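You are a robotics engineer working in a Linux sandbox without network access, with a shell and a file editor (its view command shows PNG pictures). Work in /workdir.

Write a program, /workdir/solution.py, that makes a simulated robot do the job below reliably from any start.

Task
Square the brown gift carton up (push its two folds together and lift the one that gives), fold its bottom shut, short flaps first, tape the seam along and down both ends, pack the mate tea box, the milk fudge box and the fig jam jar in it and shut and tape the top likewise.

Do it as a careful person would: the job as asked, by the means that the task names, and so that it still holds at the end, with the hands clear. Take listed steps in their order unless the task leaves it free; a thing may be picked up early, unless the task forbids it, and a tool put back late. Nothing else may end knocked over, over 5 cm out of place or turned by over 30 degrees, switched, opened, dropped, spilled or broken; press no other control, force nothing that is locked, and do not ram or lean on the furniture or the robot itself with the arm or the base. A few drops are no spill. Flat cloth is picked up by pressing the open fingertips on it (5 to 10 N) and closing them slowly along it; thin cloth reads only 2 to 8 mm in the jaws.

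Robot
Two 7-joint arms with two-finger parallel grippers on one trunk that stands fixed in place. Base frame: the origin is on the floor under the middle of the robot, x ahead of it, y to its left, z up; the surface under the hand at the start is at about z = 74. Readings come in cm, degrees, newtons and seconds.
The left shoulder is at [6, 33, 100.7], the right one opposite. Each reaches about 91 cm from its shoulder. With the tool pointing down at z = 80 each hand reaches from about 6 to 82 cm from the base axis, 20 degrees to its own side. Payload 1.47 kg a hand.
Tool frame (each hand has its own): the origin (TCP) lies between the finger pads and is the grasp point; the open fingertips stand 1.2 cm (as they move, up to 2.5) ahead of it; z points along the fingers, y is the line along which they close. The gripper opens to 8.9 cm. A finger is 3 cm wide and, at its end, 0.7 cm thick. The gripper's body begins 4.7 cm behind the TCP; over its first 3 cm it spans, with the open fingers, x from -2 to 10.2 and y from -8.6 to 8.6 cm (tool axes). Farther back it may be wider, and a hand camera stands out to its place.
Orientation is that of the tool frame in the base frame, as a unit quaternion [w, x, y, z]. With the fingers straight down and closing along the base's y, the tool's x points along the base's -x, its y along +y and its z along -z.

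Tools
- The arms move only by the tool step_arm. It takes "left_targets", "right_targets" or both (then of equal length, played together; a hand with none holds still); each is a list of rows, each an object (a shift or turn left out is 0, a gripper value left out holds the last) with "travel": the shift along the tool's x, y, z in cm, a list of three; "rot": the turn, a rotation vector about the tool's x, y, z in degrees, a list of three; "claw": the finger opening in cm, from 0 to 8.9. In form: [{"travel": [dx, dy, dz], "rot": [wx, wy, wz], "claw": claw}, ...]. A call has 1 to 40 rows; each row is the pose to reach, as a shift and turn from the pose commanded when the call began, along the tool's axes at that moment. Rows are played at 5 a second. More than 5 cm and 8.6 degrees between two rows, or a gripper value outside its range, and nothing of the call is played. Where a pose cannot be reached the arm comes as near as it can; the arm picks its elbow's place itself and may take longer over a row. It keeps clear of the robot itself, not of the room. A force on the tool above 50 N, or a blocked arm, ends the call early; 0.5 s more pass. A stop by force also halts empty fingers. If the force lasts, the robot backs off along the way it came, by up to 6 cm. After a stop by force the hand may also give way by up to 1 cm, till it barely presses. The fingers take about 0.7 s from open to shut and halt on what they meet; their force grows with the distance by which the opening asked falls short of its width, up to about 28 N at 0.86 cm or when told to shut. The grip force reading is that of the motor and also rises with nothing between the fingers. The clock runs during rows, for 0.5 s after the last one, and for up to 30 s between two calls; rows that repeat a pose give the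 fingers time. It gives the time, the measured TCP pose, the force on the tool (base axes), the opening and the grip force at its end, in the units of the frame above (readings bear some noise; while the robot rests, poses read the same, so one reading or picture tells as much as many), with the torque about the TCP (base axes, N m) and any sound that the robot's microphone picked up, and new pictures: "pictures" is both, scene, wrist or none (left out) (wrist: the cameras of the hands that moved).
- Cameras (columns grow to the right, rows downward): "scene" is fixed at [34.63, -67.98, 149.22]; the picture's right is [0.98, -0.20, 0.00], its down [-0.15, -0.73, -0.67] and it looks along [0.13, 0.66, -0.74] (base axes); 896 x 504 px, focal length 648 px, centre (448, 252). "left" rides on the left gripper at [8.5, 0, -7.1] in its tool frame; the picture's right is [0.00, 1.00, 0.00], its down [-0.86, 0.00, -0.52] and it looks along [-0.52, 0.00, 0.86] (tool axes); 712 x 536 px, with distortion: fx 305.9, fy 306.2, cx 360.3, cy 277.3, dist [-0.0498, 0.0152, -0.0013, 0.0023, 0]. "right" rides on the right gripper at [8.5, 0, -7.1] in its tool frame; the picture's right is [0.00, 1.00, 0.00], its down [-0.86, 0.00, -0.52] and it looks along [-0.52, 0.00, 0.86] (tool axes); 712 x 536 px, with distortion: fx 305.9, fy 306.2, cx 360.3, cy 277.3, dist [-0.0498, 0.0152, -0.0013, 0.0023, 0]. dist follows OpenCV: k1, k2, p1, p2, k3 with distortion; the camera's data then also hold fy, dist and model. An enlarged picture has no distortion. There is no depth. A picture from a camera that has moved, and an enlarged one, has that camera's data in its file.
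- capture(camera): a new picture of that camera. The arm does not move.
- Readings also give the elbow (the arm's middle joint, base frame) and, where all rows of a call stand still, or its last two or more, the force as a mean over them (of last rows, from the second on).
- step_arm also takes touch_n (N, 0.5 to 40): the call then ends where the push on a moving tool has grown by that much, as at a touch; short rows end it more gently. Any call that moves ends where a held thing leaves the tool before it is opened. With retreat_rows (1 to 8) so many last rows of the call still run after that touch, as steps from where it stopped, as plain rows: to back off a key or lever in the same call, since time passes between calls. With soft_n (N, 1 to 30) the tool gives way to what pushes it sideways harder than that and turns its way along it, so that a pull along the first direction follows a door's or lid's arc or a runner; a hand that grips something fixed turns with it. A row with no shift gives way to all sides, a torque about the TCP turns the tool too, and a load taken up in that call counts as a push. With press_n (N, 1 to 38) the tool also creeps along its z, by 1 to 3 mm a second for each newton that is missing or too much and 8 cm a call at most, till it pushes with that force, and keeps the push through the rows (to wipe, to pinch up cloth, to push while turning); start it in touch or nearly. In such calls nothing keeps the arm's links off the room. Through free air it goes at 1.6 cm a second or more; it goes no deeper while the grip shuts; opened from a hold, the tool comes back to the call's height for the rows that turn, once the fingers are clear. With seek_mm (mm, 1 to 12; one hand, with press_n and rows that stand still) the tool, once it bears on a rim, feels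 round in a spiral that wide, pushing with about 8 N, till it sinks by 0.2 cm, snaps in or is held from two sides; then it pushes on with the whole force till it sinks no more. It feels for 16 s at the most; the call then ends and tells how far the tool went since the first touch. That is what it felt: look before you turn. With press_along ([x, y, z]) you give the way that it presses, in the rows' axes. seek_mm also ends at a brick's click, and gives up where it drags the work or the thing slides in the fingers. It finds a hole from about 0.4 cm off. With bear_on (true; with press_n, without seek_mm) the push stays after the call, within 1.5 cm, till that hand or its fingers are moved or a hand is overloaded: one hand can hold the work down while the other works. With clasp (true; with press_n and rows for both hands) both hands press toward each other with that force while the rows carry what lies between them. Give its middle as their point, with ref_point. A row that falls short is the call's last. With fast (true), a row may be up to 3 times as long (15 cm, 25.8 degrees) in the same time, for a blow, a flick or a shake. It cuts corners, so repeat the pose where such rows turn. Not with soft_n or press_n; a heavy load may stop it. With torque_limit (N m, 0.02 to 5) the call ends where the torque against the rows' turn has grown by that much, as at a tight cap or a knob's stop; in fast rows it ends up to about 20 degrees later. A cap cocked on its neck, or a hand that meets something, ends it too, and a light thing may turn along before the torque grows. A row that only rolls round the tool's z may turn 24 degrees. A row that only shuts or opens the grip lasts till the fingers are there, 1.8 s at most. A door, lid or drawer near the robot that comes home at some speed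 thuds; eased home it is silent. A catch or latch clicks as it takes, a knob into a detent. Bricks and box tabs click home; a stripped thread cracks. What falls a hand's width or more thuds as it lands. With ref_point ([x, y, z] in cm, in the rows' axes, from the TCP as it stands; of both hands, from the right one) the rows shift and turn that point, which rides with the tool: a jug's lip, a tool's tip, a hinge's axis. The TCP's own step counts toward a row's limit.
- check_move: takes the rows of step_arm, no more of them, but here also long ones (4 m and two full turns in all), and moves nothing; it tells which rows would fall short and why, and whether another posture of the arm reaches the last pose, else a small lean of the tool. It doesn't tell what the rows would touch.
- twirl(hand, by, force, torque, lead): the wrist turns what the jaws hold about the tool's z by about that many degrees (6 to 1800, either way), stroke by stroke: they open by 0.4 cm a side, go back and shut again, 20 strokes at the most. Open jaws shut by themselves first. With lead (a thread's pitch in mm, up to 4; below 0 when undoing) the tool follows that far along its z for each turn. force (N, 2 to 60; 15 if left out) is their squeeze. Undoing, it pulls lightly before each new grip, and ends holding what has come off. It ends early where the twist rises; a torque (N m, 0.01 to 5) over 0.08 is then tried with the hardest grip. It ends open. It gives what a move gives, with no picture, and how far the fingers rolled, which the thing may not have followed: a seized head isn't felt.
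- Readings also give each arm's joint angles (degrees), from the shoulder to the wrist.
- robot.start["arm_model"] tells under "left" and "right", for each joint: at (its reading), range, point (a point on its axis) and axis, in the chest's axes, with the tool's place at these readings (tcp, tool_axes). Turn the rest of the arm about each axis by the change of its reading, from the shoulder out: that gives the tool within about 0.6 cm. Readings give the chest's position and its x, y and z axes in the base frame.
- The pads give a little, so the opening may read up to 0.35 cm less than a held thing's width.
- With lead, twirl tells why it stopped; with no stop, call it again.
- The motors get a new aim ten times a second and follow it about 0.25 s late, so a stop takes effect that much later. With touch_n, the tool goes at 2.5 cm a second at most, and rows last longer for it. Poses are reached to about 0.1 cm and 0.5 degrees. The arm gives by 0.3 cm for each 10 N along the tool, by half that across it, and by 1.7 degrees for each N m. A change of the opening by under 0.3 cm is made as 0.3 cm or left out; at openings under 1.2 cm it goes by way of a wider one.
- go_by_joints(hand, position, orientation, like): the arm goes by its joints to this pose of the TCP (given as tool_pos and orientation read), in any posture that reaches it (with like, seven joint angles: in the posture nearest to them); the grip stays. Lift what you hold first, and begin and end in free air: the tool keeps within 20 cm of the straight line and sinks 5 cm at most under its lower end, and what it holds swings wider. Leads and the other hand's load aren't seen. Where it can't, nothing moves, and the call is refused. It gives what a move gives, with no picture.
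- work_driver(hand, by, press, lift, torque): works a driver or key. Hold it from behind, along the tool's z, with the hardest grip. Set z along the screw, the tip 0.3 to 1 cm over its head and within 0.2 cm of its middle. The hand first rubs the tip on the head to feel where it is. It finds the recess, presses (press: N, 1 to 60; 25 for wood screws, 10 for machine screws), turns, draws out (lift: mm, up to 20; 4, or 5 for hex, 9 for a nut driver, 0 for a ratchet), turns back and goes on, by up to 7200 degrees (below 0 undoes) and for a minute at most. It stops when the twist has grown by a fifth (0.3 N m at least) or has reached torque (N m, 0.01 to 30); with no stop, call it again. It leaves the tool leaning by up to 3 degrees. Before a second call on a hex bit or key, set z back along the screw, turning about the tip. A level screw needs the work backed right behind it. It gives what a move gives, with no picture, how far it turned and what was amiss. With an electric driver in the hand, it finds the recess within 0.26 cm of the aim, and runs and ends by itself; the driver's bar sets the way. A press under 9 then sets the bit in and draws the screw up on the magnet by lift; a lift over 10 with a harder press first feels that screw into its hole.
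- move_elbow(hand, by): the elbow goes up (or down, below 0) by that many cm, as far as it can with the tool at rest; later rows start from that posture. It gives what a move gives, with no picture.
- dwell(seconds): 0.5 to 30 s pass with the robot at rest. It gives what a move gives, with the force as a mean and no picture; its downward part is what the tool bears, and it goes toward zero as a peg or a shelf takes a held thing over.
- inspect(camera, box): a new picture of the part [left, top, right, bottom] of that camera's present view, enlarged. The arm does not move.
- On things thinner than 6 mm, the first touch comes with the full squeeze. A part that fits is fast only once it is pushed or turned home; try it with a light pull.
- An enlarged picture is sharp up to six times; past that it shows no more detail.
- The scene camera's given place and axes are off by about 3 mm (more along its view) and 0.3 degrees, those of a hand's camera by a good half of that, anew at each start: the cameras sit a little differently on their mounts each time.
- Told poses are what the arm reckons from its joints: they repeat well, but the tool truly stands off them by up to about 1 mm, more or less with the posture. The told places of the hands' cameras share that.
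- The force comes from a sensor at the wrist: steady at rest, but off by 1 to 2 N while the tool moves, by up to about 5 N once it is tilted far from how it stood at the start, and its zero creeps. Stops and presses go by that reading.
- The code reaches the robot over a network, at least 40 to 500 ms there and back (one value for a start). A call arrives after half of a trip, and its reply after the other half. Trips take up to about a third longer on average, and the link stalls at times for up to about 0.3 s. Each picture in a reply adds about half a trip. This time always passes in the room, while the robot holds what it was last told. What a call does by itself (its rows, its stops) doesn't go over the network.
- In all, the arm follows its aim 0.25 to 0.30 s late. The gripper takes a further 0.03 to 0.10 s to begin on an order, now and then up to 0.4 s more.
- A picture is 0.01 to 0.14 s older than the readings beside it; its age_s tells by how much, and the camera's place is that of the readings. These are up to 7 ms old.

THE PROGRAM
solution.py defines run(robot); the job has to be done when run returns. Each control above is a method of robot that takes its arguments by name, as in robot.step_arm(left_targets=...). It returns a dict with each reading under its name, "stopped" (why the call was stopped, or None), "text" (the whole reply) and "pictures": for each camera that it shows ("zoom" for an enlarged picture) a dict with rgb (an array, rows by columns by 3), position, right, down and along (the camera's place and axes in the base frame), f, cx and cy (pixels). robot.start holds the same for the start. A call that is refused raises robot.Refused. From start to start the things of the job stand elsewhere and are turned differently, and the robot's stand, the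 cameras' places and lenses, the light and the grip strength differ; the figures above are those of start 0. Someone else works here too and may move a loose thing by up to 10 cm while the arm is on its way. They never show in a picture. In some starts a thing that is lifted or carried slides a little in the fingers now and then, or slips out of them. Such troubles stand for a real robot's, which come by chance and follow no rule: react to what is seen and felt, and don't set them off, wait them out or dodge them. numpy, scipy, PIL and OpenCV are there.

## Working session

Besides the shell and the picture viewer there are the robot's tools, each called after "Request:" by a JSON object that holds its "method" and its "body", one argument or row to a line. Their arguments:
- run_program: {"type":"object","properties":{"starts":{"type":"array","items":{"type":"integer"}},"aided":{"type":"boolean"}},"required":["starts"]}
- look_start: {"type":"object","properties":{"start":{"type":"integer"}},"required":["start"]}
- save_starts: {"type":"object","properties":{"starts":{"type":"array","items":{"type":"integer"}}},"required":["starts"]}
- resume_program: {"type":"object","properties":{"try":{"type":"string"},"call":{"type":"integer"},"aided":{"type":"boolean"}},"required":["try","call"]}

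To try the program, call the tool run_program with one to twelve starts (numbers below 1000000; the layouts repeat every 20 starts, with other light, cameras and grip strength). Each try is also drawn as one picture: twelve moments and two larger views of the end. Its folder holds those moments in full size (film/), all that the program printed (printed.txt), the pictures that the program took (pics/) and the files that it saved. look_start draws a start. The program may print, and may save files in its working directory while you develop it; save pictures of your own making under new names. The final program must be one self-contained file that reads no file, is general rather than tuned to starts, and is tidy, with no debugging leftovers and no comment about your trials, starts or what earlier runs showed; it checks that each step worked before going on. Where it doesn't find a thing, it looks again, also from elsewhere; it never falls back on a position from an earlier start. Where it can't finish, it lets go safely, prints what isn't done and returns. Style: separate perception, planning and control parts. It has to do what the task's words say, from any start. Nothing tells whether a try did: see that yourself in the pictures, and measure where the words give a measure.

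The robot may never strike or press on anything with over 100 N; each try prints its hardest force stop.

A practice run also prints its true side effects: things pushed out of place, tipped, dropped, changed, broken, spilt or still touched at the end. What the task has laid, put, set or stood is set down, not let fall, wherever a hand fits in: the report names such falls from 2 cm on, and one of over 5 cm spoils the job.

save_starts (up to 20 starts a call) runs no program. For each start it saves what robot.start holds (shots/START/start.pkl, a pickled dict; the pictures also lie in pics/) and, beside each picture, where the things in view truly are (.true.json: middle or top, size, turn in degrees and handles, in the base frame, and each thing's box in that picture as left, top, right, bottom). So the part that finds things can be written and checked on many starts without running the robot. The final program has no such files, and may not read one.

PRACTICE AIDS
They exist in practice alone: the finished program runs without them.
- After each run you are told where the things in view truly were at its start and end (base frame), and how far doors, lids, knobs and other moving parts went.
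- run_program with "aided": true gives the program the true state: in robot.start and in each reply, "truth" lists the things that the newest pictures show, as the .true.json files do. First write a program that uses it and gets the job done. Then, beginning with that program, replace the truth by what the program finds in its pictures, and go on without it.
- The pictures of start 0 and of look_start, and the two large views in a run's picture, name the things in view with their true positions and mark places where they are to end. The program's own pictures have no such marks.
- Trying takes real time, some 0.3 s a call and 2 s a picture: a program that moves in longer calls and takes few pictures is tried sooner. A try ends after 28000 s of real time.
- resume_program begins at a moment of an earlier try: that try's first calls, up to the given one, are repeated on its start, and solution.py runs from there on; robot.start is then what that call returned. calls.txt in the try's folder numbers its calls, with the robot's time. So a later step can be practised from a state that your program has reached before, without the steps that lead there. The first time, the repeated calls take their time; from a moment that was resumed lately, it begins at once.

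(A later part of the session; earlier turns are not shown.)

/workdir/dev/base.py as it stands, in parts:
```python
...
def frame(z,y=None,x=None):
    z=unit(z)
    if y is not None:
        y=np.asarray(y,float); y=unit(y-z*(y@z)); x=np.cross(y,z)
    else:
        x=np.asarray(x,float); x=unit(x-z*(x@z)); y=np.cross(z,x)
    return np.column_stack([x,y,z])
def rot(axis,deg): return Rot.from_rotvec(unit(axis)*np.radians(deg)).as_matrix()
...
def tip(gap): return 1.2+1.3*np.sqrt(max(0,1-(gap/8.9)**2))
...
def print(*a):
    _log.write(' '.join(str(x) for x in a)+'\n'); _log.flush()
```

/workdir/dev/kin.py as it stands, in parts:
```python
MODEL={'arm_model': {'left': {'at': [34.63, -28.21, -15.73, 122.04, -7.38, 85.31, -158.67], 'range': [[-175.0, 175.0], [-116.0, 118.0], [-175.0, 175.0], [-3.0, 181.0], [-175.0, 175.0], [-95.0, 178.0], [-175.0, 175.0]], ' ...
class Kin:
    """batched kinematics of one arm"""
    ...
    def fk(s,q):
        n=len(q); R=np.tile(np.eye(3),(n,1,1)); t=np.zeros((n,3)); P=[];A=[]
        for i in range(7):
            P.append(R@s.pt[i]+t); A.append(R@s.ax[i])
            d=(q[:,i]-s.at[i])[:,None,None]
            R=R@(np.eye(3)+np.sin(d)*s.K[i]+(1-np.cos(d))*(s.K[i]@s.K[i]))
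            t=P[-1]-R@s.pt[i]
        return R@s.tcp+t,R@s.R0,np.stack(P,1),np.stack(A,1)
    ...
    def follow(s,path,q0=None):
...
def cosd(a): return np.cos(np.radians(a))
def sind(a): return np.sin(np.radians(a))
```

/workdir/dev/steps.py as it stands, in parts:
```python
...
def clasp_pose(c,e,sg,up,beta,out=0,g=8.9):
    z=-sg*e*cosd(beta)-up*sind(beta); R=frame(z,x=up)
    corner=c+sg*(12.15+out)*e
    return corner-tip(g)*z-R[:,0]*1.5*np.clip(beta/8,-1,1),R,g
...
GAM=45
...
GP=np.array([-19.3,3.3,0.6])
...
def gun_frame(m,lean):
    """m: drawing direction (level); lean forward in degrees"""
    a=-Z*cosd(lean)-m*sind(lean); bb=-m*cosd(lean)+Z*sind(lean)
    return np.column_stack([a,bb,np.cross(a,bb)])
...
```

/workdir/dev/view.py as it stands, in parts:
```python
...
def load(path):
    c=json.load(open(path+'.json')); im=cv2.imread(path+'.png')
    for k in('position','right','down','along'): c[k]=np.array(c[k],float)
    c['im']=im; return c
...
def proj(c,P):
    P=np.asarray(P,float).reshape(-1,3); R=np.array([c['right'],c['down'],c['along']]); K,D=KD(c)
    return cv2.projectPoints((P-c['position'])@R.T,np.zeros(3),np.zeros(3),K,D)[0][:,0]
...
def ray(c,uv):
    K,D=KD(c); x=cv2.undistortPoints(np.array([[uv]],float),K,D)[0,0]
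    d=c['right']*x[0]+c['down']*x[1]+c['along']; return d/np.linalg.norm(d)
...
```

View /workdir/start0/pics/000_scene.png

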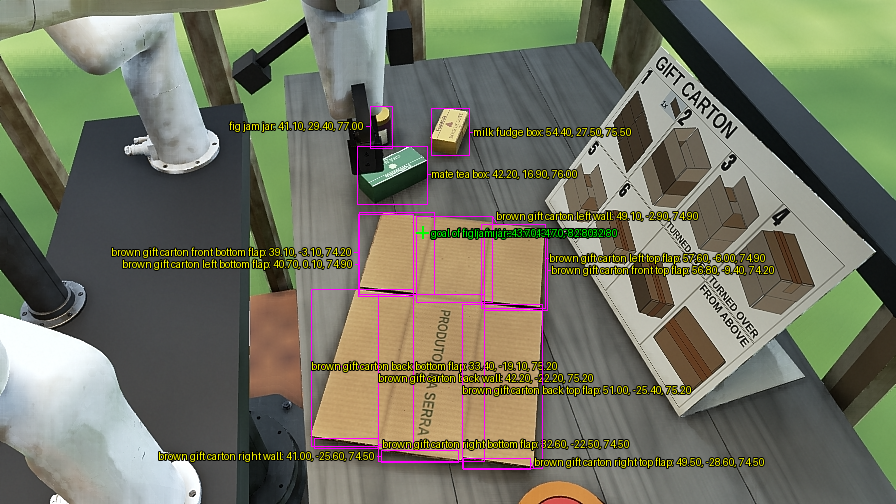

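```bash
cd /workdir && cat > /tmp/a.py <<'E'
import sys; sys.path.insert(0,'dev')
from view import *
import json,glob
c=load('start0/pics/000_scene')
for uv in[(50,303),(187,160),(248,230),(208,120),(85,123)]:
    d=ray(c,uv); print(uv,c['position']+d*(74-c['position'][2])/d[2])
for s in range(20):
    T={}
    for f in glob.glob(f'shots/{s}/pics/*.true.json'):
        j=json.load(open(f)); j=j['things'] if isinstance(j,dict) else j
        for t in j: T[t['name']]=t
    def g(k):
        for n,t in T.items():
            if k in n: return np.round((t.get('centre') or t.get('top'))[:2]).astype(int).tolist()+[round(t.get('yaw',0))]
    print(s,'c',g('front wall') or g('back wall'),'tea',g('tea'),'fu',g('fudge'),'jar',g('jar'),'gun',g('gun'),'leaf',g('leaf') or g('sheet'))
print(list(T))
E
python3 /tmp/a.py
```

```text
(50, 303) [-10.99148338   0.21556681  74.        ]
(187, 160) [ 6.42405258 29.65253981 74.        ]
(248, 230) [17.26965584  9.66853309 74.        ]
(208, 120) [ 9.5623597  41.11372225 74.        ]
(85, 123) [-13.39799427  44.7513717   74.        ]
0 c [42, -22, 0] tea [42, 17, -154] fu [54, 28, 64] jar [41, 29, -80] gun None leaf None
1 c [60, -33, 0] tea [60, 11, 132] fu [47, 14, -18] jar [70, -3, -109] gun None leaf None
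2 c [42, -28, 0] tea [42, 16, -124] fu [54, 20, -122] jar [54, 3, -73] gun None leaf None
3 c [44, -32, 0] tea [35, 9, 20] fu [56, 12, -72] jar [46, 12, 8] gun None leaf None
4 c [48, -31, 0] tea [32, 7, 96] fu [62, 5, -92] jar [55, 21, -141] gun [48, -59, 10] leaf [76, -24, -76]
5 c [54, -33, 0] tea [50, 16, 128] fu [64, 8, -148] jar [34, 8, 157] gun None leaf None
6 c [56, -27, 0] tea [60, 11, -65] fu [60, 27, -85] jar [51, 22, -102] gun None leaf None
7 c [58, -30, 0] tea [72, 17, -176] fu [72, 8, 5] jar [61, 7, -173] gun None leaf None
8 c [47, -35, 0] tea [51, 11, 18] fu [66, 3, 150] jar [33, 7, 49] gun None leaf None
9 c [45, -29, 0] tea [46, 14, -87] fu [64, 12, 152] jar [25, 14, 69] gun [43, -54, 10] leaf [70, -19, -82]
10 c [33, -28, 0] tea [37, 13, 146] fu [51, 15, 85] jar [25, 9, -97] gun None leaf [66, -17, -84]
11 c [42, -22, 0] tea [43, 27, 136] fu [53, 12, 7] jar [39, 14, -42] gun None leaf [78, -5, -74]
12 c [46, -30, 0] tea [52, 8, -151] fu [68, 9, 106] jar [45, 19, -174] gun None leaf None
13 c [42, -27, 0] tea [50, 14, -119] fu [42, 28, -17] jar [29, 10, 44] gun None leaf None
14 c [49, -22, 0] tea [52, 26, 174] fu [72, 14, -52] jar [42, 14, -138] gun None leaf None
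15 c [48, -26, 0] tea [55, 11, 107] fu [68, 13, 9] jar [35, 19, 154] gun None leaf None
16 c [38, -35, 0] tea [34, 19, -176] fu [49, 14, 172] jar [39, 6, 6] gun None leaf None
17 c [46, -32, 0] tea [35, 16, 104] fu [61, 16, 8] jar [49, 7, -147] gun None leaf None
18 c [46, -28, 0] tea [42, 12, -98] fu [53, 16, 145] jar [28, 15, 78] gun None leaf None
19 c [46, -22, 0] tea [33, 19, -116] fu [56, 28, 120] jar [35, 30, 148] gun None leaf [73, -9, -88]
['brown gift carton', 'mate tea box', 'brown gift carton inside', 'milk fudge box', 'fig jam jar', 'brown gift carton front top flap', 'brown gift carton left top flap', 'brown gift carton back top flap', 'brown gift carton left wall', 'brown gift carton back wall', 'brown gift carton front bottom flap', 'brown gift carton left bottom flap', 'brown gift carton back bottom flap', 'leaflet']
```

```bash
cd /workdir && cat > dev/caps.py <<'E'
import os; os.chdir('/tmp')
exec(open('/workdir/dev/base.py').read().split("_log=")[0]); exec(open('/workdir/dev/kin.py').read()); exec(open('/workdir/dev/steps.py').read())
KK={h:Kin(MODEL,h) for h in('left','right')}
def spheres(h,q):
    p,R,P,A=KK[h].fk(q); z=R[:,:,2]; x=R[:,:,0]; y=R[:,:,1]
    F0=P[:,4]+A[:,4]*np.sum((P[:,3]-P[:,4])*A[:,4],1)[:,None]; W=p-24.7*z
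    S=[];r=[]
    def cap(a,b,n,rad):
        for t in np.linspace(0,1,n): S.append(a+(b-a)*t); r.append(rad)
    cap(P[:,1]-20*Z,P[:,1],4,7); cap(P[:,1],P[:,2],6,6.2); cap(P[:,3],F0,2,6.5); cap(F0,P[:,4],8,5.2); cap(W,p-15*z,3,4.8)
    for sg in(-1,1): cap(p-13*z+2*sg*y,p-7.5*z+2*sg*y,2,3.5)
    cap(p-3*z,p+1*z,2,2.2); cap(p+9.2*x-8*z,p-3.5*x-10*z,3,2.8)
    return np.stack(S,1),np.array(r)
def gun_spheres(roller,G):
    L=[((0,0,0),2.5),((-10.6,6,0),5.3),((-4,2,0),3)]+[((a,3.3,0),1.8) for a in(-17,-21,-25,-28.5)]
    return np.array([roller+G@np.array(p,float) for p,_ in L]),np.array([r for _,r in L])
def gap(S1,r1,S2,r2):
    return (np.linalg.norm(S1[...,:,None,:]-S2[...,None,:,:],axis=-1)-r1[:,None]-r2[None]).min((-1,-2))
def gt(G,flip=False):
    M=np.column_stack([[cosd(G),0,sind(G)],[0,-1,0],[sind(G),0,-cosd(G)]])
    return M@rot(Z,180) if flip else M
def best(h,path,obst=None):
    r=KK[h].follow(path)
    if r is None: return None
    cl=np.full(len(r['err']),20.)
    other='left' if h=='right' else 'right'
    fixed=np.array([[6,33 if h=='right' else -33,z] for z in(80,90,100)]+[[-11,0,z] for z in range(75,140,6)],float); fr=np.array([7]*3+[3]*11)
    for i,q in enumerate(r['Q']):
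        S,rr=spheres(h,q); cl=np.minimum(cl,gap(S,rr,fixed,fr))
        cl=np.minimum(cl,gap(S[:,-16:],rr[-16:],S[:,:7],rr[:7]))
        if obst is not None: cl=np.minimum(cl,gap(S,rr,*obst))
    r['cl']=cl
    sc=np.minimum(r['margin'],20)+np.minimum(r['low'],12)*2+100*np.minimum(r['sv'],.25)-100*(r['err']>.2)+np.minimum(np.degrees(r['Q'][:,:,5].min(0))+15,0)+3*np.minimum(cl,8)
    i=np.argmax(sc); return dict(sc=sc[i],Q=r['Q'][:,i],txt='m%.0f low%.0f sv%.2f e%.1f cl%.1f'%(r['margin'][i],r['low'][i],r['sv'][i],r['err'][i],cl[i]))
E
cat > dev/t5.py <<'E'
exec(open('/workdir/dev/caps.py').read())
for GAM in(10,30,45):
 for th in(0,15,30,45):
  for top in(92.8,84.3):
    e=rot(Z,th)@Y; f=np.cross(e,Z); c=np.array([47,-16,top]); path=[];GG=[]
    for s,z,l in[(-16,-5,-35),(-13.6,-2,-30),(-13.6,0,-30),(-12,1.2,-20),(-8,1.2,-5),(-4,1.2,10),(0,1.2,20),(4,1.2,30),(8,1.2,40),(12,1.2,50),(13.6,0,55),(13.6,-5,55),(16,-5,55)]:
        G=gun_frame(e,l); path.append((c+s*e+z*Z+G@GP,G@gt(GAM))); GG.append((c+s*e+z*Z,G))
    r=best('right',path)
    S=[];R_=[]
    for k in(9,10,11,12):
        a,b=spheres('right',r['Q'][k][None]); S.append(a[0]);R_.append(b); a,b=gun_spheres(*GG[k]); S.append(a);R_.append(b)
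    ob=(np.vstack(S),np.hstack(R_)); o=[]
    for tl,tf in((0,0),(15,0),(15,15),(0,20)):
      for cam in(-f,e,f):
        R=frame(-Z-e*np.tan(np.radians(tl))-f*np.tan(np.radians(tf)),x=cam); p=c+3*e-2.5*R[:,2]
        l=best('left',[(p,R),(p+5*Z,R)],ob)
        if l: o.append((l['sc'],tl,tf,cam.round(1).tolist(),l['txt']))
    print(GAM,th,top,r['txt'],np.degrees(r['Q'][0]).round(),np.degrees(r['Q'][-1]).round(),'|',max(o)[1:],flush=True)
E
time python3 dev/t5.py
```

```text
10 0 92.8 m20 low28 sv0.24 e0.0 cl7.7 [  40.  -84.  -88.  154. -148.    9.  -81.] [  63.   23.    8.  108.  -95.   80. -105.] | (0, 0, [1.0, 0.0, 0.0], 'm74 low46 sv0.25 e0.0 cl2.7')
10 0 84.3 m6 low20 sv0.29 e0.0 cl4.8 [  42.  -92. -104.  152. -169.    9.  -78.] [105.  41. -42. 108. -78.  58. -97.] | (0, 0, [1.0, 0.0, 0.0], 'm84 low37 sv0.30 e0.0 cl2.7')
10 15 92.8 m27 low27 sv0.25 e0.0 cl9.7 [  65.  -76.  -94.  132. -141.   -7.  -86.] [  68.    9.    8.  128. -102.   73.  -99.] | (0, 0, [1.0, 0.3, -0.0], 'm76 low46 sv0.26 e0.0 cl2.7')
10 15 84.3 m17 low18 sv0.31 e0.0 cl6.3 [  66.  -89. -104.  130. -153.   -5.  -90.] [119.  28. -47. 127. -95.  57. -85.] | (0, 0, [1.0, 0.3, -0.0], 'm85 low37 sv0.30 e0.0 cl2.7')
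10 30 92.8 m24 low29 sv0.23 e0.0 cl9.9 [  90.  -70. -101.  104. -151.  -26.  -72.] [  52.   -9.   27.  146. -110.   62.  -93.] | (0, 0, [-0.9, -0.5, 0.0], 'm59 low41 sv0.25 e0.0 cl2.7')
10 30 84.3 m16 low20 sv0.29 e0.0 cl6.6 [  91.  -82. -106.  104. -156.  -24.  -80.] [ 109.    7.  -27.  146. -114.   69.  -79.] | (0, 20, [0.9, 0.5, -0.0], 'm80 low37 sv0.28 e0.0 cl3.1')
10 45 92.8 m17 low22 sv0.24 e0.0 cl4.3 [-46.  22.  25. 110.  87.  66.  86.] [  5. -96.  95. 155. 136.  11.  86.] | (0, 20, [-0.7, -0.7, 0.0], 'm44 low35 sv0.28 e0.0 cl3.1')
10 45 84.3 m0 low19 sv0.29 e0.0 cl2.3 [-55.  35.  36. 110.  84.  59.  76.] [  2. -94. 105. 149. 174.   4.  55.] | (0, 20, [-0.7, -0.7, 0.0], 'm31 low28 sv0.34 e0.0 cl3.1')
30 0 92.8 m23 low31 sv0.22 e0.0 cl8.5 [  39.  -81.  -81.  157.  -72.   20. -148.] [  57.   33.   20.   88.  -80.   94. -117.] | (0, 0, [1.0, 0.0, 0.0], 'm22 low24 sv0.28 e0.0 cl2.2')
30 0 84.3 m18 low22 sv0.23 e0.0 cl7.1 [  39.  -97.  -99.  157.  -97.   27. -146.] [  96.   44.  -34.   91.  -55.   70. -116.] | (0, 0, [1.0, 0.0, 0.0], 'm80 low37 sv0.29 e0.0 cl1.9')
30 15 92.8 m13 low24 sv0.32 e0.0 cl8.7 [  63.  -96.  -81.  138.  -68.   37. -162.] [  81.   15.   -3.  112.  -77.   78. -113.] | (0, 0, [-1.0, -0.3, 0.0], 'm72 low46 sv0.24 e0.0 cl2.7')
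30 15 84.3 m10 low18 sv0.32 e0.0 cl5.5 [-120.  107.   88.  139.  -81.   39. -165.] [ -65.  -31.  136.  115.  -66.   60. -107.] | (0, 0, [1.0, 0.3, -0.0], 'm85 low37 sv0.30 e0.0 cl2.7')
30 30 92.8 m4 low15 sv0.42 e0.0 cl10.9 [ -91.  114.  112.  118.  -72.   61. -171.] [ -58.    2.  142.  133.  -85.   72. -110.] | (0, 0, [-0.9, -0.5, 0.0], 'm59 low41 sv0.25 e0.0 cl2.7')
30 30 84.3 m8 low19 sv0.22 e0.0 cl-1.3 [-61.  20.  36. 120.  73.  54.  90.] [ -15. -105.   96.  137.   60.   33.  167.] | (0, 20, [0.9, 0.5, -0.0], 'm80 low37 sv0.28 e0.0 cl3.1')
30 45 92.8 m19 low28 sv0.22 e0.0 cl5.6 [ -0.  27. -30.  95.  80.  85. 100.] [  6. -84.  86. 158.  50.  15. 156.] | (0, 20, [-0.7, -0.7, 0.0], 'm44 low35 sv0.28 e0.0 cl3.1')
30 45 84.3 m17 low20 sv0.14 e0.0 cl5.6 [-44.  33.  26.  99.  62.  63.  97.] [  5. -89. 104. 157.  68.  13. 158.] | (0, 20, [-0.7, -0.7, 0.0], 'm31 low28 sv0.34 e0.0 cl3.1')
45 0 92.8 m23 low26 sv0.26 e0.0 cl11.4 [  48.  -92.  -72.  147.  -61.   49. -152.] [  76.   42.   -9.   68.  -55.   96. -129.] | (0, 0, [1.0, 0.0, 0.0], 'm22 low24 sv0.28 e0.0 cl2.7')
45 0 84.3 m18 low25 sv0.28 e0.0 cl9.4 [  45.  -93.  -88.  151.  -72.   41. -157.] [  82.   49.  -20.   73.  -48.   87. -124.] | (0, 0, [1.0, 0.0, 0.0], 'm21 low23 sv0.34 e0.0 cl1.5')
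45 15 92.8 m13 low21 sv0.37 e0.0 cl8.2 [  74. -102.  -70.  127.  -64.   64. -162.] [ 102.   25.  -30.   98.  -54.   79. -126.] | (0, 0, [1.0, 0.3, -0.0], 'm24 low25 sv0.29 e0.0 cl1.1')
45 15 84.3 m8 low19 sv0.35 e0.0 cl4.4 [  68. -105.  -82.  131.  -70.   58. -167.] [ 111.   37.  -43.  102.  -45.   67. -122.] | (0, 0, [-1.0, -0.3, 0.0], 'm76 low37 sv0.28 e0.0 cl0.8')
45 30 92.8 m4 low16 sv0.29 e0.0 cl10.5 [ -79.  112.  124.  105.  -70.   84. -171.] [ -40.   -9.  122.  122.  -63.   73. -121.] | (0, 0, [-0.9, -0.5, 0.0], 'm59 low41 sv0.25 e0.0 cl2.7')
45 30 84.3 m8 low17 sv0.35 e0.0 cl-5.0 [ 117.  -24. -140.  111.   49.   56.  109.] [156. 110. -95. 125.  56.  58. 167.] | (0, 20, [0.9, 0.5, -0.0], 'm80 low37 sv0.28 e0.0 cl3.1')
45 45 92.8 m19 low23 sv0.32 e0.0 cl0.4 [-30.  30.  11.  82.  50.  80. 115.] [ -2. -97.  79. 146.  48.  44. 155.] | (0, 20, [-0.7, -0.7, 0.0], 'm44 low35 sv0.28 e0.0 cl3.1')
45 45 84.3 m14 low21 sv0.28 e0.0 cl1.5 [-38.  37.  23.  88.  44.  70. 110.] [   1. -101.   93.  148.   58.   42.  161.] | (0, 20, [-0.7, -0.7, 0.0], 'm31 low28 sv0.34 e0.0 cl3.1')
real	0m55.199s
user	0m52.900s
sys	0m1.354s
```

```bash
cd /workdir
python3 - <<'E'
from PIL import Image
W=Image.new('RGB',(5*356,4*268))
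for s in range(20):
    W.paste(Image.open(f'/workdir/shots/{s}/pics/000_right.png').resize((356,268)),(s%5*356,s//5*268))
W.save('/workdir/v/a.png')
E
cat runs/026_start0/log.txt | head -5; python3 -c "
import json
j=json.load(open('/workdir/shots/4/pics/000_scene.true.json'))
for t in (j['things'] if isinstance(j,dict) else j): print(t)" | cut -c1-330
```

```text
near [-1.26  0.03 -4.9 ] 0.16 [-14.27  -0.14  -7.62]
wall [-5.85  0.   -5.6 ] -0.83 [-13.48  -0.13  -7.81]
wall [-5.66  0.25 -5.2 ] -0.76 [-13.46  -0.19  -3.9 ]
off [-1.36  0.07 -5.  ] 0.17 [-18.01  -0.17  -3.68]
near [-1.01  0.15 -4.9 ] 0.01 [-14.39  -0.17  -1.02]
{'name': 'brown gift carton', 'centre': [39.3, -16.2, 74.2], 'size': [24.0, 10.1, 0.4], 'yaw': -60.0, 'tilt': 0, 'foot_top_z': [74.0, 74.3], 'box': [434, 305, 548, 388]}
{'name': 'mate tea box', 'centre': [32.4, 7.2, 76.0], 'size': [11.0, 5.0, 4.0], 'yaw': 96.0, 'tilt': 0, 'foot_top_z': [74.0, 78.0], 'box': [337, 370, 434, 459]}
{'name': 'brown gift carton inside', 'top': [35.4, -18.4, 82.8], 'size': [22.8, 15.8], 'yaw': -60.0}
{'name': 'milk fudge box', 'centre': [62.1, 5.2, 75.5], 'size': [9.5, 4.8, 3.0], 'yaw': -92.0, 'tilt': 0, 'foot_top_z': [74.0, 77.0], 'box': [265, 258, 337, 310]}
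{'name': 'fig jam jar', 'centre': [55.0, 21.2, 77.0], 'size': [5.4, 5.4, 6.1], 'yaw': -141.0, 'tilt': 0, 'foot_top_z': [74.0, 80.1], 'box': [188, 315, 237, 374]}
{'name': 'brown gift carton back wall', 'centre': [47.8, -30.9, 75.2], 'moves': 'turns', 'axis': [-0.86, -0.5, 0.0], 'pivot': [53.8, -41.2, 75.0], 'now': 178.0, 'shut_open': [90.0, 0.0], 'box': [483, 208, 592, 306]}
{'name': 'brown gift carton back bottom flap', 'centre': [39.7, -35.6, 75.2], 'handles': [[38.6, -40.7, 75.2]], 'moves': 'turns', 'axis': [0.5, -0.86, 0.0], 'pivot': [43.4, -33.4, 75.2], 'now': 0.0, 'shut_open': [90.0, 0.0], 'box': [547, 223, 641, 321]}
{'name': 'brown gift carton back top flap', 'centre': [55.9, -26.1, 75.2], 'handles': [[58.9, -24.4, 75.2]], 'moves': 'turns', 'axis': [-0.5, 0.86, 0.0], 'pivot': [52.2, -28.3, 75.2], 'now': 0.0, 'shut_open': [90.0, 0.0], 'box': [435, 197, 535, 285]}
{'name': 'brown gift carton front bottom flap', 'centre': [31.1, -20.9, 74.2], 'handles': [[26.2, -19.3, 74.2]], 'moves': 'turns', 'axis': [-0.5, 0.86, 0.0], 'pivot': [34.9, -18.7, 74.2], 'now': 0.0, 'shut_open': [90.0, 0.0], 'box': [505, 299, 614, 408]}
{'name': 'brown gift carton left wall', 'centre': [37.5, -13.1, 74.9], 'moves': 'turns', 'axis': [-0.86, -0.5, 0.0], 'pivot': [41.8, -20.5, 75.0], 'now': 2.0, 'shut_open': [90.0, 0.0], 'box': [436, 286, 544, 385]}
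{'name': 'brown gift carton left bottom flap', 'centre': [29.7, -17.7, 74.9], 'handles': [[28.1, -21.8, 75.0]], 'moves': 'turns', 'axis': [0.5, -0.86, 0.03], 'pivot': [33.4, -15.5, 74.9], 'now': 0.0, 'shut_open': [90.0, 0.0], 'box': [502, 305, 599, 406]}
{'name': 'brown gift carton front top flap', 'centre': [47.4, -11.5, 74.2], 'handles': [[50.4, -9.7, 74.2]], 'moves': 'turns', 'axis': [0.5, -0.86, 0.0], 'pivot': [43.6, -13.6, 74.2], 'now': 0.0, 'shut_open': [90.0, 0.0], 'box': [381, 272, 483, 362]}
{'name': 'brown gift carton left top flap', 'centre': [45.3, -8.6, 74.9], 'handles': [[48.3, -6.9, 74.9]], 'moves': 'turns', 'axis': [-0.5, 0.86, -0.03], 'pivot': [41.5, -10.8, 74.9], 'now': 0.0, 'shut_open': [90.0, 0.0], 'box': [383, 272, 485, 361]}
{'name': 'leaflet', 'centre': [75.9, -24.5, 87.3], 'size': [42.0, 19.3, 26.5], 'yaw': -76.0, 'tilt': 0, 'foot_top_z': [74.0, 100.5], 'box': [295, 19, 525, 266]}
{'name': 'red tape gun', 'centre': [47.9, -58.6, 76.9], 'size': [30.7, 12.5, 5.8], 'yaw': 10.0, 'tilt': 0, 'foot_top_z': [74.0, 79.8], 'handles': [[39.0, -61.9, 76.9]], 'box': [602, 140, 721, 224]}
```

View /workdir/v/a.png

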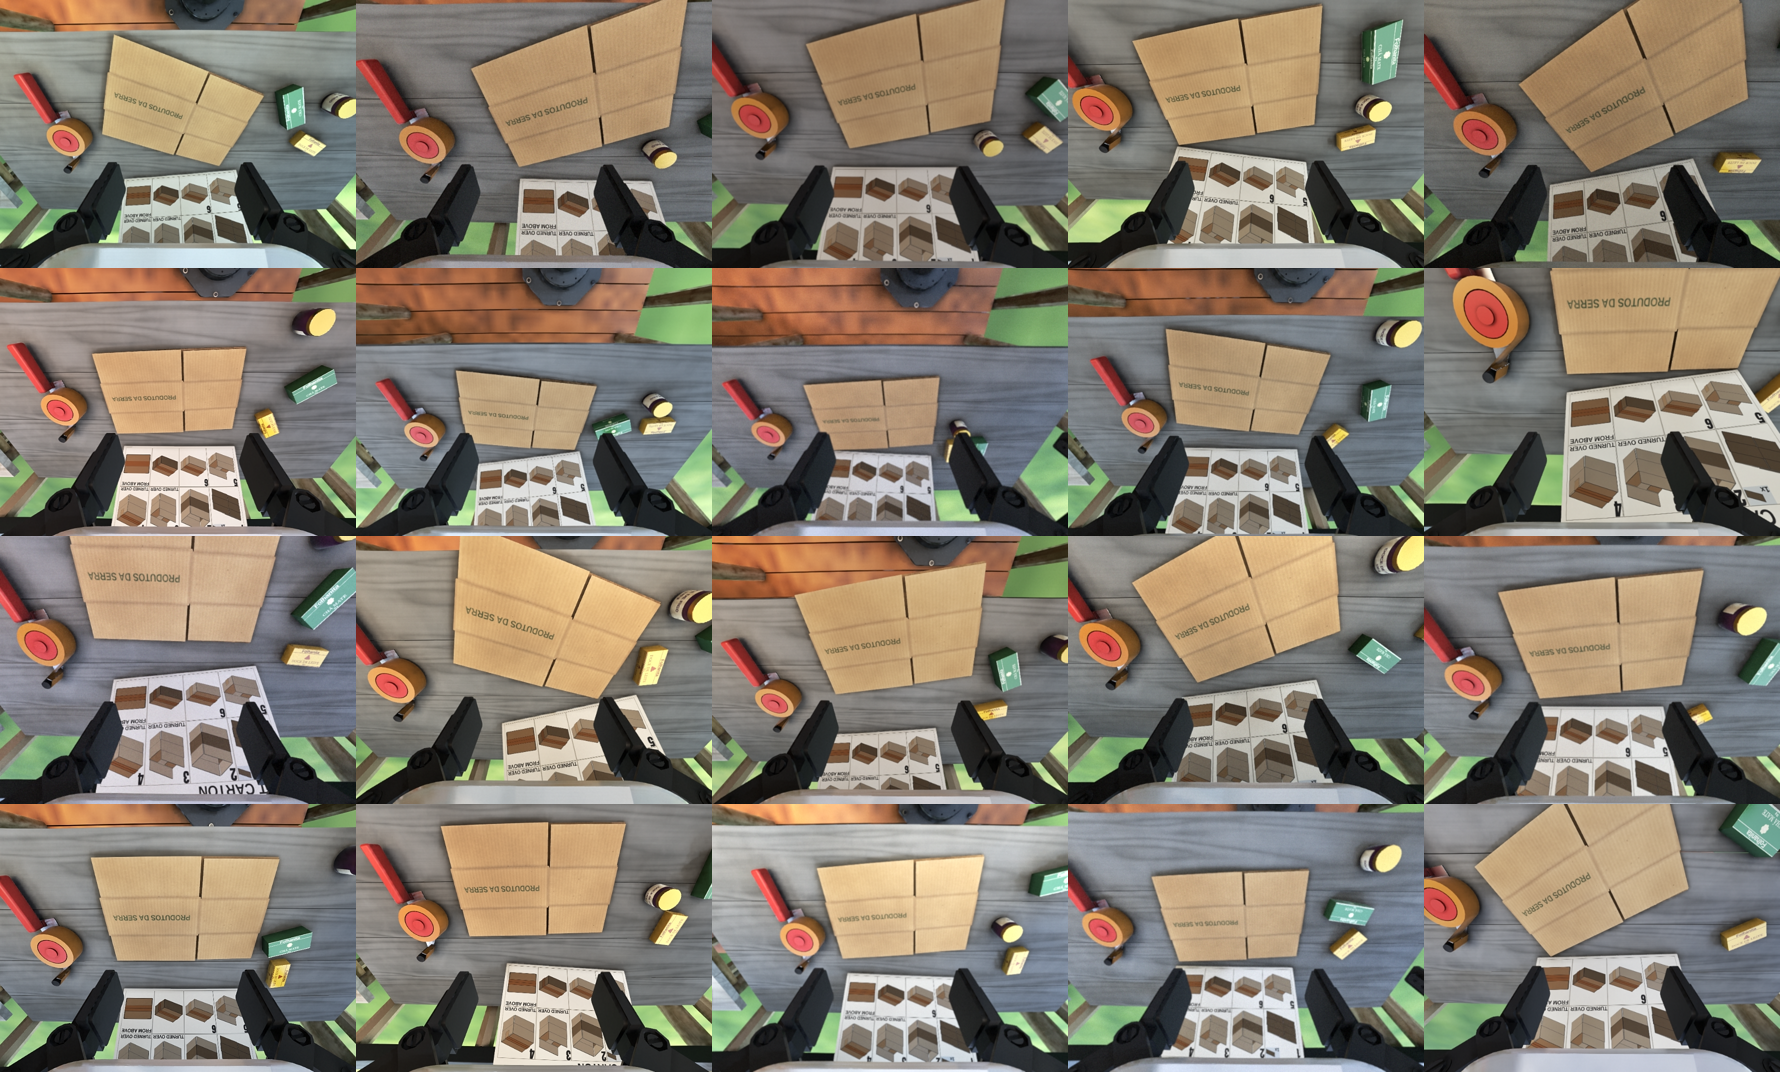

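```bash
cd /workdir && cat > /tmp/a.py <<'E'
import sys; sys.path.insert(0,'dev')
from view import *
import json,glob,pickle
st=pickle.load(open('shots/3/start.pkl','rb')); print([k for k in st]); print({k:(v if k!='rgb' else v.shape) for k,v in st['pictures']['left'].items()})
from collections import defaultdict
D=defaultdict(list); zs=set()
for s in range(20):
  for cam in('left','right'):
    c=load(f'shots/{s}/pics/000_{cam}'); j=json.load(open(f'shots/{s}/pics/000_{cam}.true.json')); j=j['things'] if isinstance(j,dict) else j
    im=c['im'][...,::-1].astype(float); hsv=cv2.cvtColor(c['im'],cv2.COLOR_BGR2HSV)
    m=(hsv[...,1]<60)&(hsv[...,2]>60); m[340:]=0; grey=np.median(im[m],0); D['grey'].append(grey)
    def col(P):
        uv=proj(c,P).round().astype(int); ok=(uv[:,0]>0)&(uv[:,0]<712)&(uv[:,1]>0)&(uv[:,1]<330)
        if ok.mean()<.9: return None
        return np.median(im[uv[ok,1],uv[ok,0]],0)/grey
    g=np.array([[x,y,0] for x in np.linspace(-1,1,7) for y in np.linspace(-1,1,7)])
    for t in j:
        n=t['name']
        if 'foot_top_z' in t: zs.add(t['foot_top_z'][0])
        if n in('mate tea box','milk fudge box','fig jam jar'): k=col(g*1.5+np.r_[t['centre'][:2],t['foot_top_z'][1]])
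        elif n.endswith('back bottom flap'): k=col(g*2+t['centre'])
        else: continue
        if k is not None: D[n].append(k)
print(zs)
np.set_printoptions(precision=2,suppress=True)
for n,v in D.items():
    v=np.array(v); h=cv2.cvtColor((v/(300 if n=='grey' else 4))[None].astype(np.float32),cv2.COLOR_RGB2HSV)[0]; h[:,2]*=4
    print(n,len(v),'rgb',v.min(0),v.max(0),'hsv',h.min(0),np.median(h,0),h.max(0))
E
python3 /tmp/a.py; python3 - <<'E'
from PIL import Image
W=Image.new('RGB',(1424,1072))
for i,(s,c) in enumerate([(3,'right'),(17,'left'),(9,'right'),(2,'left')]):
    W.paste(Image.open(f'/workdir/shots/{s}/pics/000_{c}.png'),(i%2*712,i//2*536))
W.save('/workdir/v/a.png')
E
```

```text
['stopped', 'text', 'time', 'left_tool_pos', 'left_orientation', 'left_contact_force', 'left_moment', 'left_finger_gap', 'left_finger_force', 'left_joint angles', 'left_elbow', 'right_tool_pos', 'right_orientation', 'right_contact_force', 'right_moment', 'right_finger_gap', 'right_finger_force', 'right_joint angles', 'right_elbow', 'chest position', 'chest axes', 'pictures', 'arm_model']
{'position': array([ 36.77,   9.46, 111.09]), 'right': array([-4.e-04,  1.e+00,  1.e-04]), 'down': array([8.555e-01, 4.000e-04, 5.180e-01]), 'along': array([ 5.180e-01,  3.000e-04, -8.555e-01]), 'f': 305.9, 'cx': 360.3, 'cy': 277.3, 'fy': 306.2, 'dist': array([-0.0498,  0.0152, -0.0013,  0.0023,  0.    ]), 'model': 'radial', 'age_s': 0.035, 'rgb': (536, 712, 3)}
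{74.0}
grey 40 rgb [83. 88. 90.] [157. 159. 162.] hsv [0.   0.01 1.2 ] [205.36   0.07   1.67] [240.     0.18   2.16]
mate tea box 30 rgb [0.6  1.04 0.6 ] [1.43 1.68 1.52] hsv [81.09  0.2   1.04] [142.14   0.29   1.4 ] [156.69   0.47   1.68]
milk fudge box 23 rgb [1.62 1.55 0.7 ] [2.37 2.08 1.49] hsv [39.52  0.23  1.62] [44.51  0.35  2.01] [65.49  0.65  2.37]
fig jam jar 25 rgb [1.52 1.08 0.49] [2.66 2.13 1.66] hsv [32.47  0.22  1.52] [45.72  0.5   2.02] [60.44  0.69  2.66]
brown gift carton back bottom flap 21 rgb [1.5  1.24 0.88] [1.74 1.39 0.99] hsv [30.08  0.37  1.5 ] [32.34  0.41  1.61] [36.8   0.44  1.74]
```

View /workdir/v/a.png

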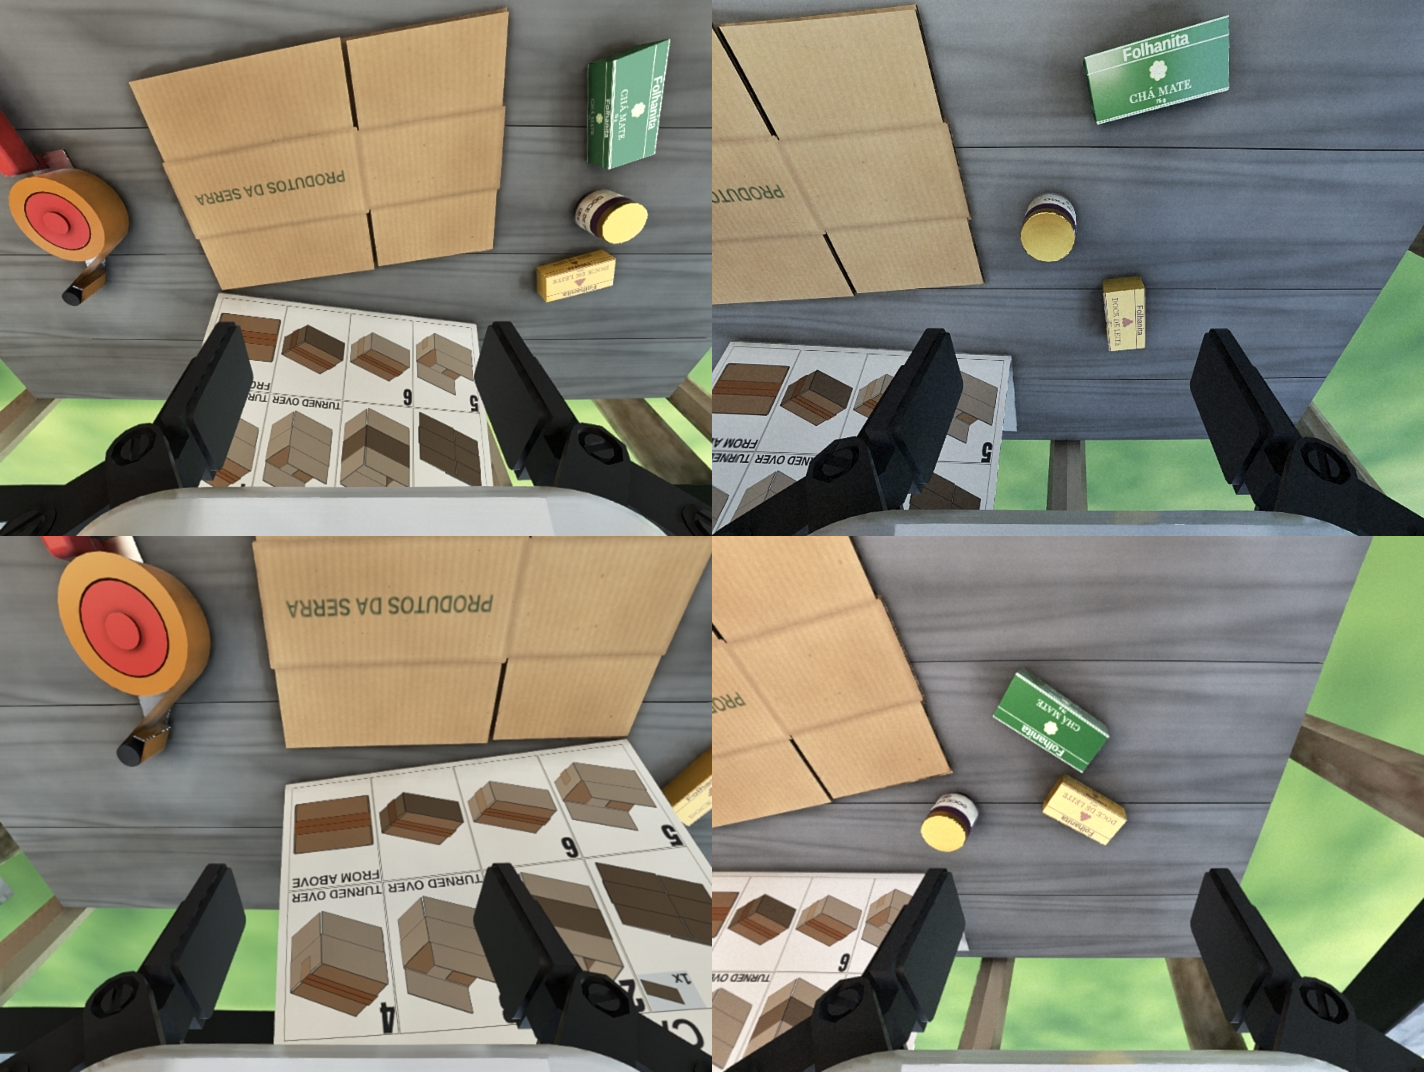

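```bash
cd /workdir && cat > dev/t6.py <<'E'
import os; os.chdir('/tmp')
exec(open('/workdir/dev/base.py').read().split("_log=")[0]); exec(open('/workdir/dev/kin.py').read()); exec(open('/workdir/dev/steps.py').read())
from scipy.optimize import differential_evolution
def hand(g):
    w=np.interp(g,[0,5.5,8.9],[5,7.4,8.6]); t=tip(g); P=[]
    for sx in(-1,1):
        for sy in(-1,1):
            P+=[(1.5*sx,sy*(g/2+.7),t),(1.5*sx,sy*(g/2+1.3),t-1),(1.5*sx,sy*(g/2+1.5),t-4),(1.5*sx,sy*w,-6.7),(1.5*sx,sy*w,-4),(3.7*sx,sy*5,-15),(2.5*sx,sy*5,-4.6),(3.2*sx,3.2*sy,-18)]
    for sy in(-1,1): P+=[(-5.4,2*sy,-8),(-5.4,2*sy,-11.6),(11,1.3*sy,-6.3),(11,1.3*sy,-9.7),(7.5,1.3*sy,-6.3)]
    return np.array(P)
def grasp(yaw,tau):
    x=rot(Z,yaw)@X; return frame(-Z*cosd(tau)-x*sind(tau),x=x)
def rect(s,f,a,L,W): return np.array([[i*L/2,j*W/2,0] for i in(-1,0,1) for j in(-1,1)])@rot(Z,a).T+[s,f,0]
def drect(P,s,f,a,L,W):
    q=np.abs((P-[s,f,0])@rot(Z,a))[:,:2]-[L/2,W/2]; return (np.linalg.norm(np.maximum(q,0),axis=1)+np.minimum(q.max(1),0))
def wall(P): return np.minimum(11.97-np.abs(P[:,0]),8.52-np.abs(P[:,1])).min()
def cl(v,show=False):
    ts,tf,ta,fs,ff,fa,js,jf,ja,tau,tj=v
    T=(ts,tf,ta,11,5);F=(fs,ff,fa,9.5,4.8); J=np.array([[js,jf,0]])
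    HT=hand(5.8)@grasp(ta,tau).T+[ts,tf,3.1];HF=hand(5.6)@grasp(fa+180,tau).T+[fs,ff,3];HJ=hand(6.2)@grasp(ja,tj).T+[js,jf,4.6]
    low=lambda H,h:H[H[:,2]<h+.8]
    c=[wall(rect(*T)),wall(rect(*F)),wall(J)-2.7,wall(HT),wall(HF),wall(HJ),drect(rect(*F),*T).min(),drect(rect(*T),*F).min(),drect(J,*T)[0]-2.7,drect(J,*F)[0]-2.7,drect(low(HF,4),*T).min(),drect(low(HJ,4),*T).min(),drect(low(HJ,3),*F).min()]
    if show: print(np.round(v,1),np.round(c,2))
    return -min(c)-.02*np.mean(np.minimum(c,2))
for b in([(-8,-3),(-4,4),(-40,40),(3,8),(-4,4),(-40,40),(-1.2,1.2),(2,6),(-180,0),(8,15),(8,20)],[(-8,-3),(-4,4),(-120,120),(3,8),(-4,4),(-120,120),(-1.2,1.2),(-6,6),(-180,180),(0,15),(0,20)]):
    r=differential_evolution(cl,b,seed=1,maxiter=120,popsize=10,polish=False); cl(r.x,True)
for name,hc,g,beta,psi in[('A',10.35,8.9,35,0),('B end',10.9,4,35,90),('C0',10.4,4,35,0),('C',7.4,4,35,90),('C',7.4,3,42,90)]:
    p,R,_=clasp_pose(np.array([0,0,hc]),Y,1,rot(Y,psi-45)@Z,beta,0,g); H=hand(g)@R.T+p; H=H[np.argsort(H[:,2])[:5]]; print(name,[(round(h[1]-12.35,1),round(h[2],1)) for h in H])
E
time python3 dev/t6.py
```

```text
[ -5.4   0.6 -28.    6.3   0.1   4.    1.1   5.4 -90.   10.   17.8] [0.58 0.76 0.45 0.92 0.92 0.45 2.07 0.86 2.03 0.5  5.39 1.7  1.8 ]
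[-5.4 -0.3 30.3  6.5  0.5  1.  -0.4 -5.4 90.   7.4 17.8] [0.57 0.67 0.45 1.16 0.55 0.45 2.22 1.14 1.68 1.36 5.79 1.23 2.36]
A [(np.float64(5.8), np.float64(4.6)), (np.float64(2.3), np.float64(5.0)), (np.float64(1.5), np.float64(5.0)), (np.float64(8.0), np.float64(5.7)), (np.float64(4.8), np.float64(6.0))]
B end [(np.float64(6.7), np.float64(7.0)), (np.float64(2.3), np.float64(7.2)), (np.float64(1.5), np.float64(7.3)), (np.float64(7.8), np.float64(7.9)), (np.float64(8.9), np.float64(8.1))]
C0 [(np.float64(6.7), np.float64(6.5)), (np.float64(2.3), np.float64(6.7)), (np.float64(1.5), np.float64(6.8)), (np.float64(7.8), np.float64(7.4)), (np.float64(8.9), np.float64(7.6))]
C [(np.float64(6.7), np.float64(3.5)), (np.float64(2.3), np.float64(3.7)), (np.float64(1.5), np.float64(3.8)), (np.float64(7.8), np.float64(4.4)), (np.float64(8.9), np.float64(4.6))]
C [(np.float64(1.8), np.float64(4.3)), (np.float64(2.6), np.float64(4.3)), (np.float64(6.6), np.float64(4.4)), (np.float64(7.7), np.float64(5.1)), (np.float64(4.8), np.float64(5.6))]
real	0m10.317s
user	0m10.335s
sys	0m0.096s
```

```bash
cd /workdir && python3 - <<'E'
s=open('dev/t6.py').read()
s=s.replace("c=[wall(rect(*T)),wall(rect(*F)),wall(J)-2.7,","c=[wall(rect(*T))+.5,wall(rect(*F))+.5,wall(J)-2.2,")
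s=s[:s.index("for b in(")]+'''
for seed in(1,2,3):
    r=differential_evolution(cl,[(-8,-3),(-4,4),(-50,50),(3,8),(-4,4),(-50,50),(-1.5,1.5),(2,6),(-180,0),(5,15),(0,22)],seed=seed,maxiter=200,popsize=12,polish=False); cl(r.x,True)
'''
open('dev/t7.py','w').write(s)
E
python3 dev/t7.py
```

```text
[ -6.    0.9 -37.8   6.5  -0.2   9.8  -0.6   5.8 -90.    8.4  20.8] [0.63 0.84 0.56 0.7  0.58 0.55 2.41 1.83 1.93 2.16 5.95 1.14 2.95]
[ -6.    0.3  -8.3   6.5   0.1   0.2  -0.1   5.8 -90.   10.7  20.8] [0.66 1.17 0.56 0.68 0.98 0.55 2.05 1.99 1.04 1.1  5.48 2.12 2.27]
[ -4.9   0.2 -29.4   6.6  -0.4   1.2  -0.1   5.8 -90.   14.2  20.8] [1.57 1.07 0.56 0.7  0.62 0.55 1.95 0.71 1.94 1.63 5.37 1.61 2.81]
```

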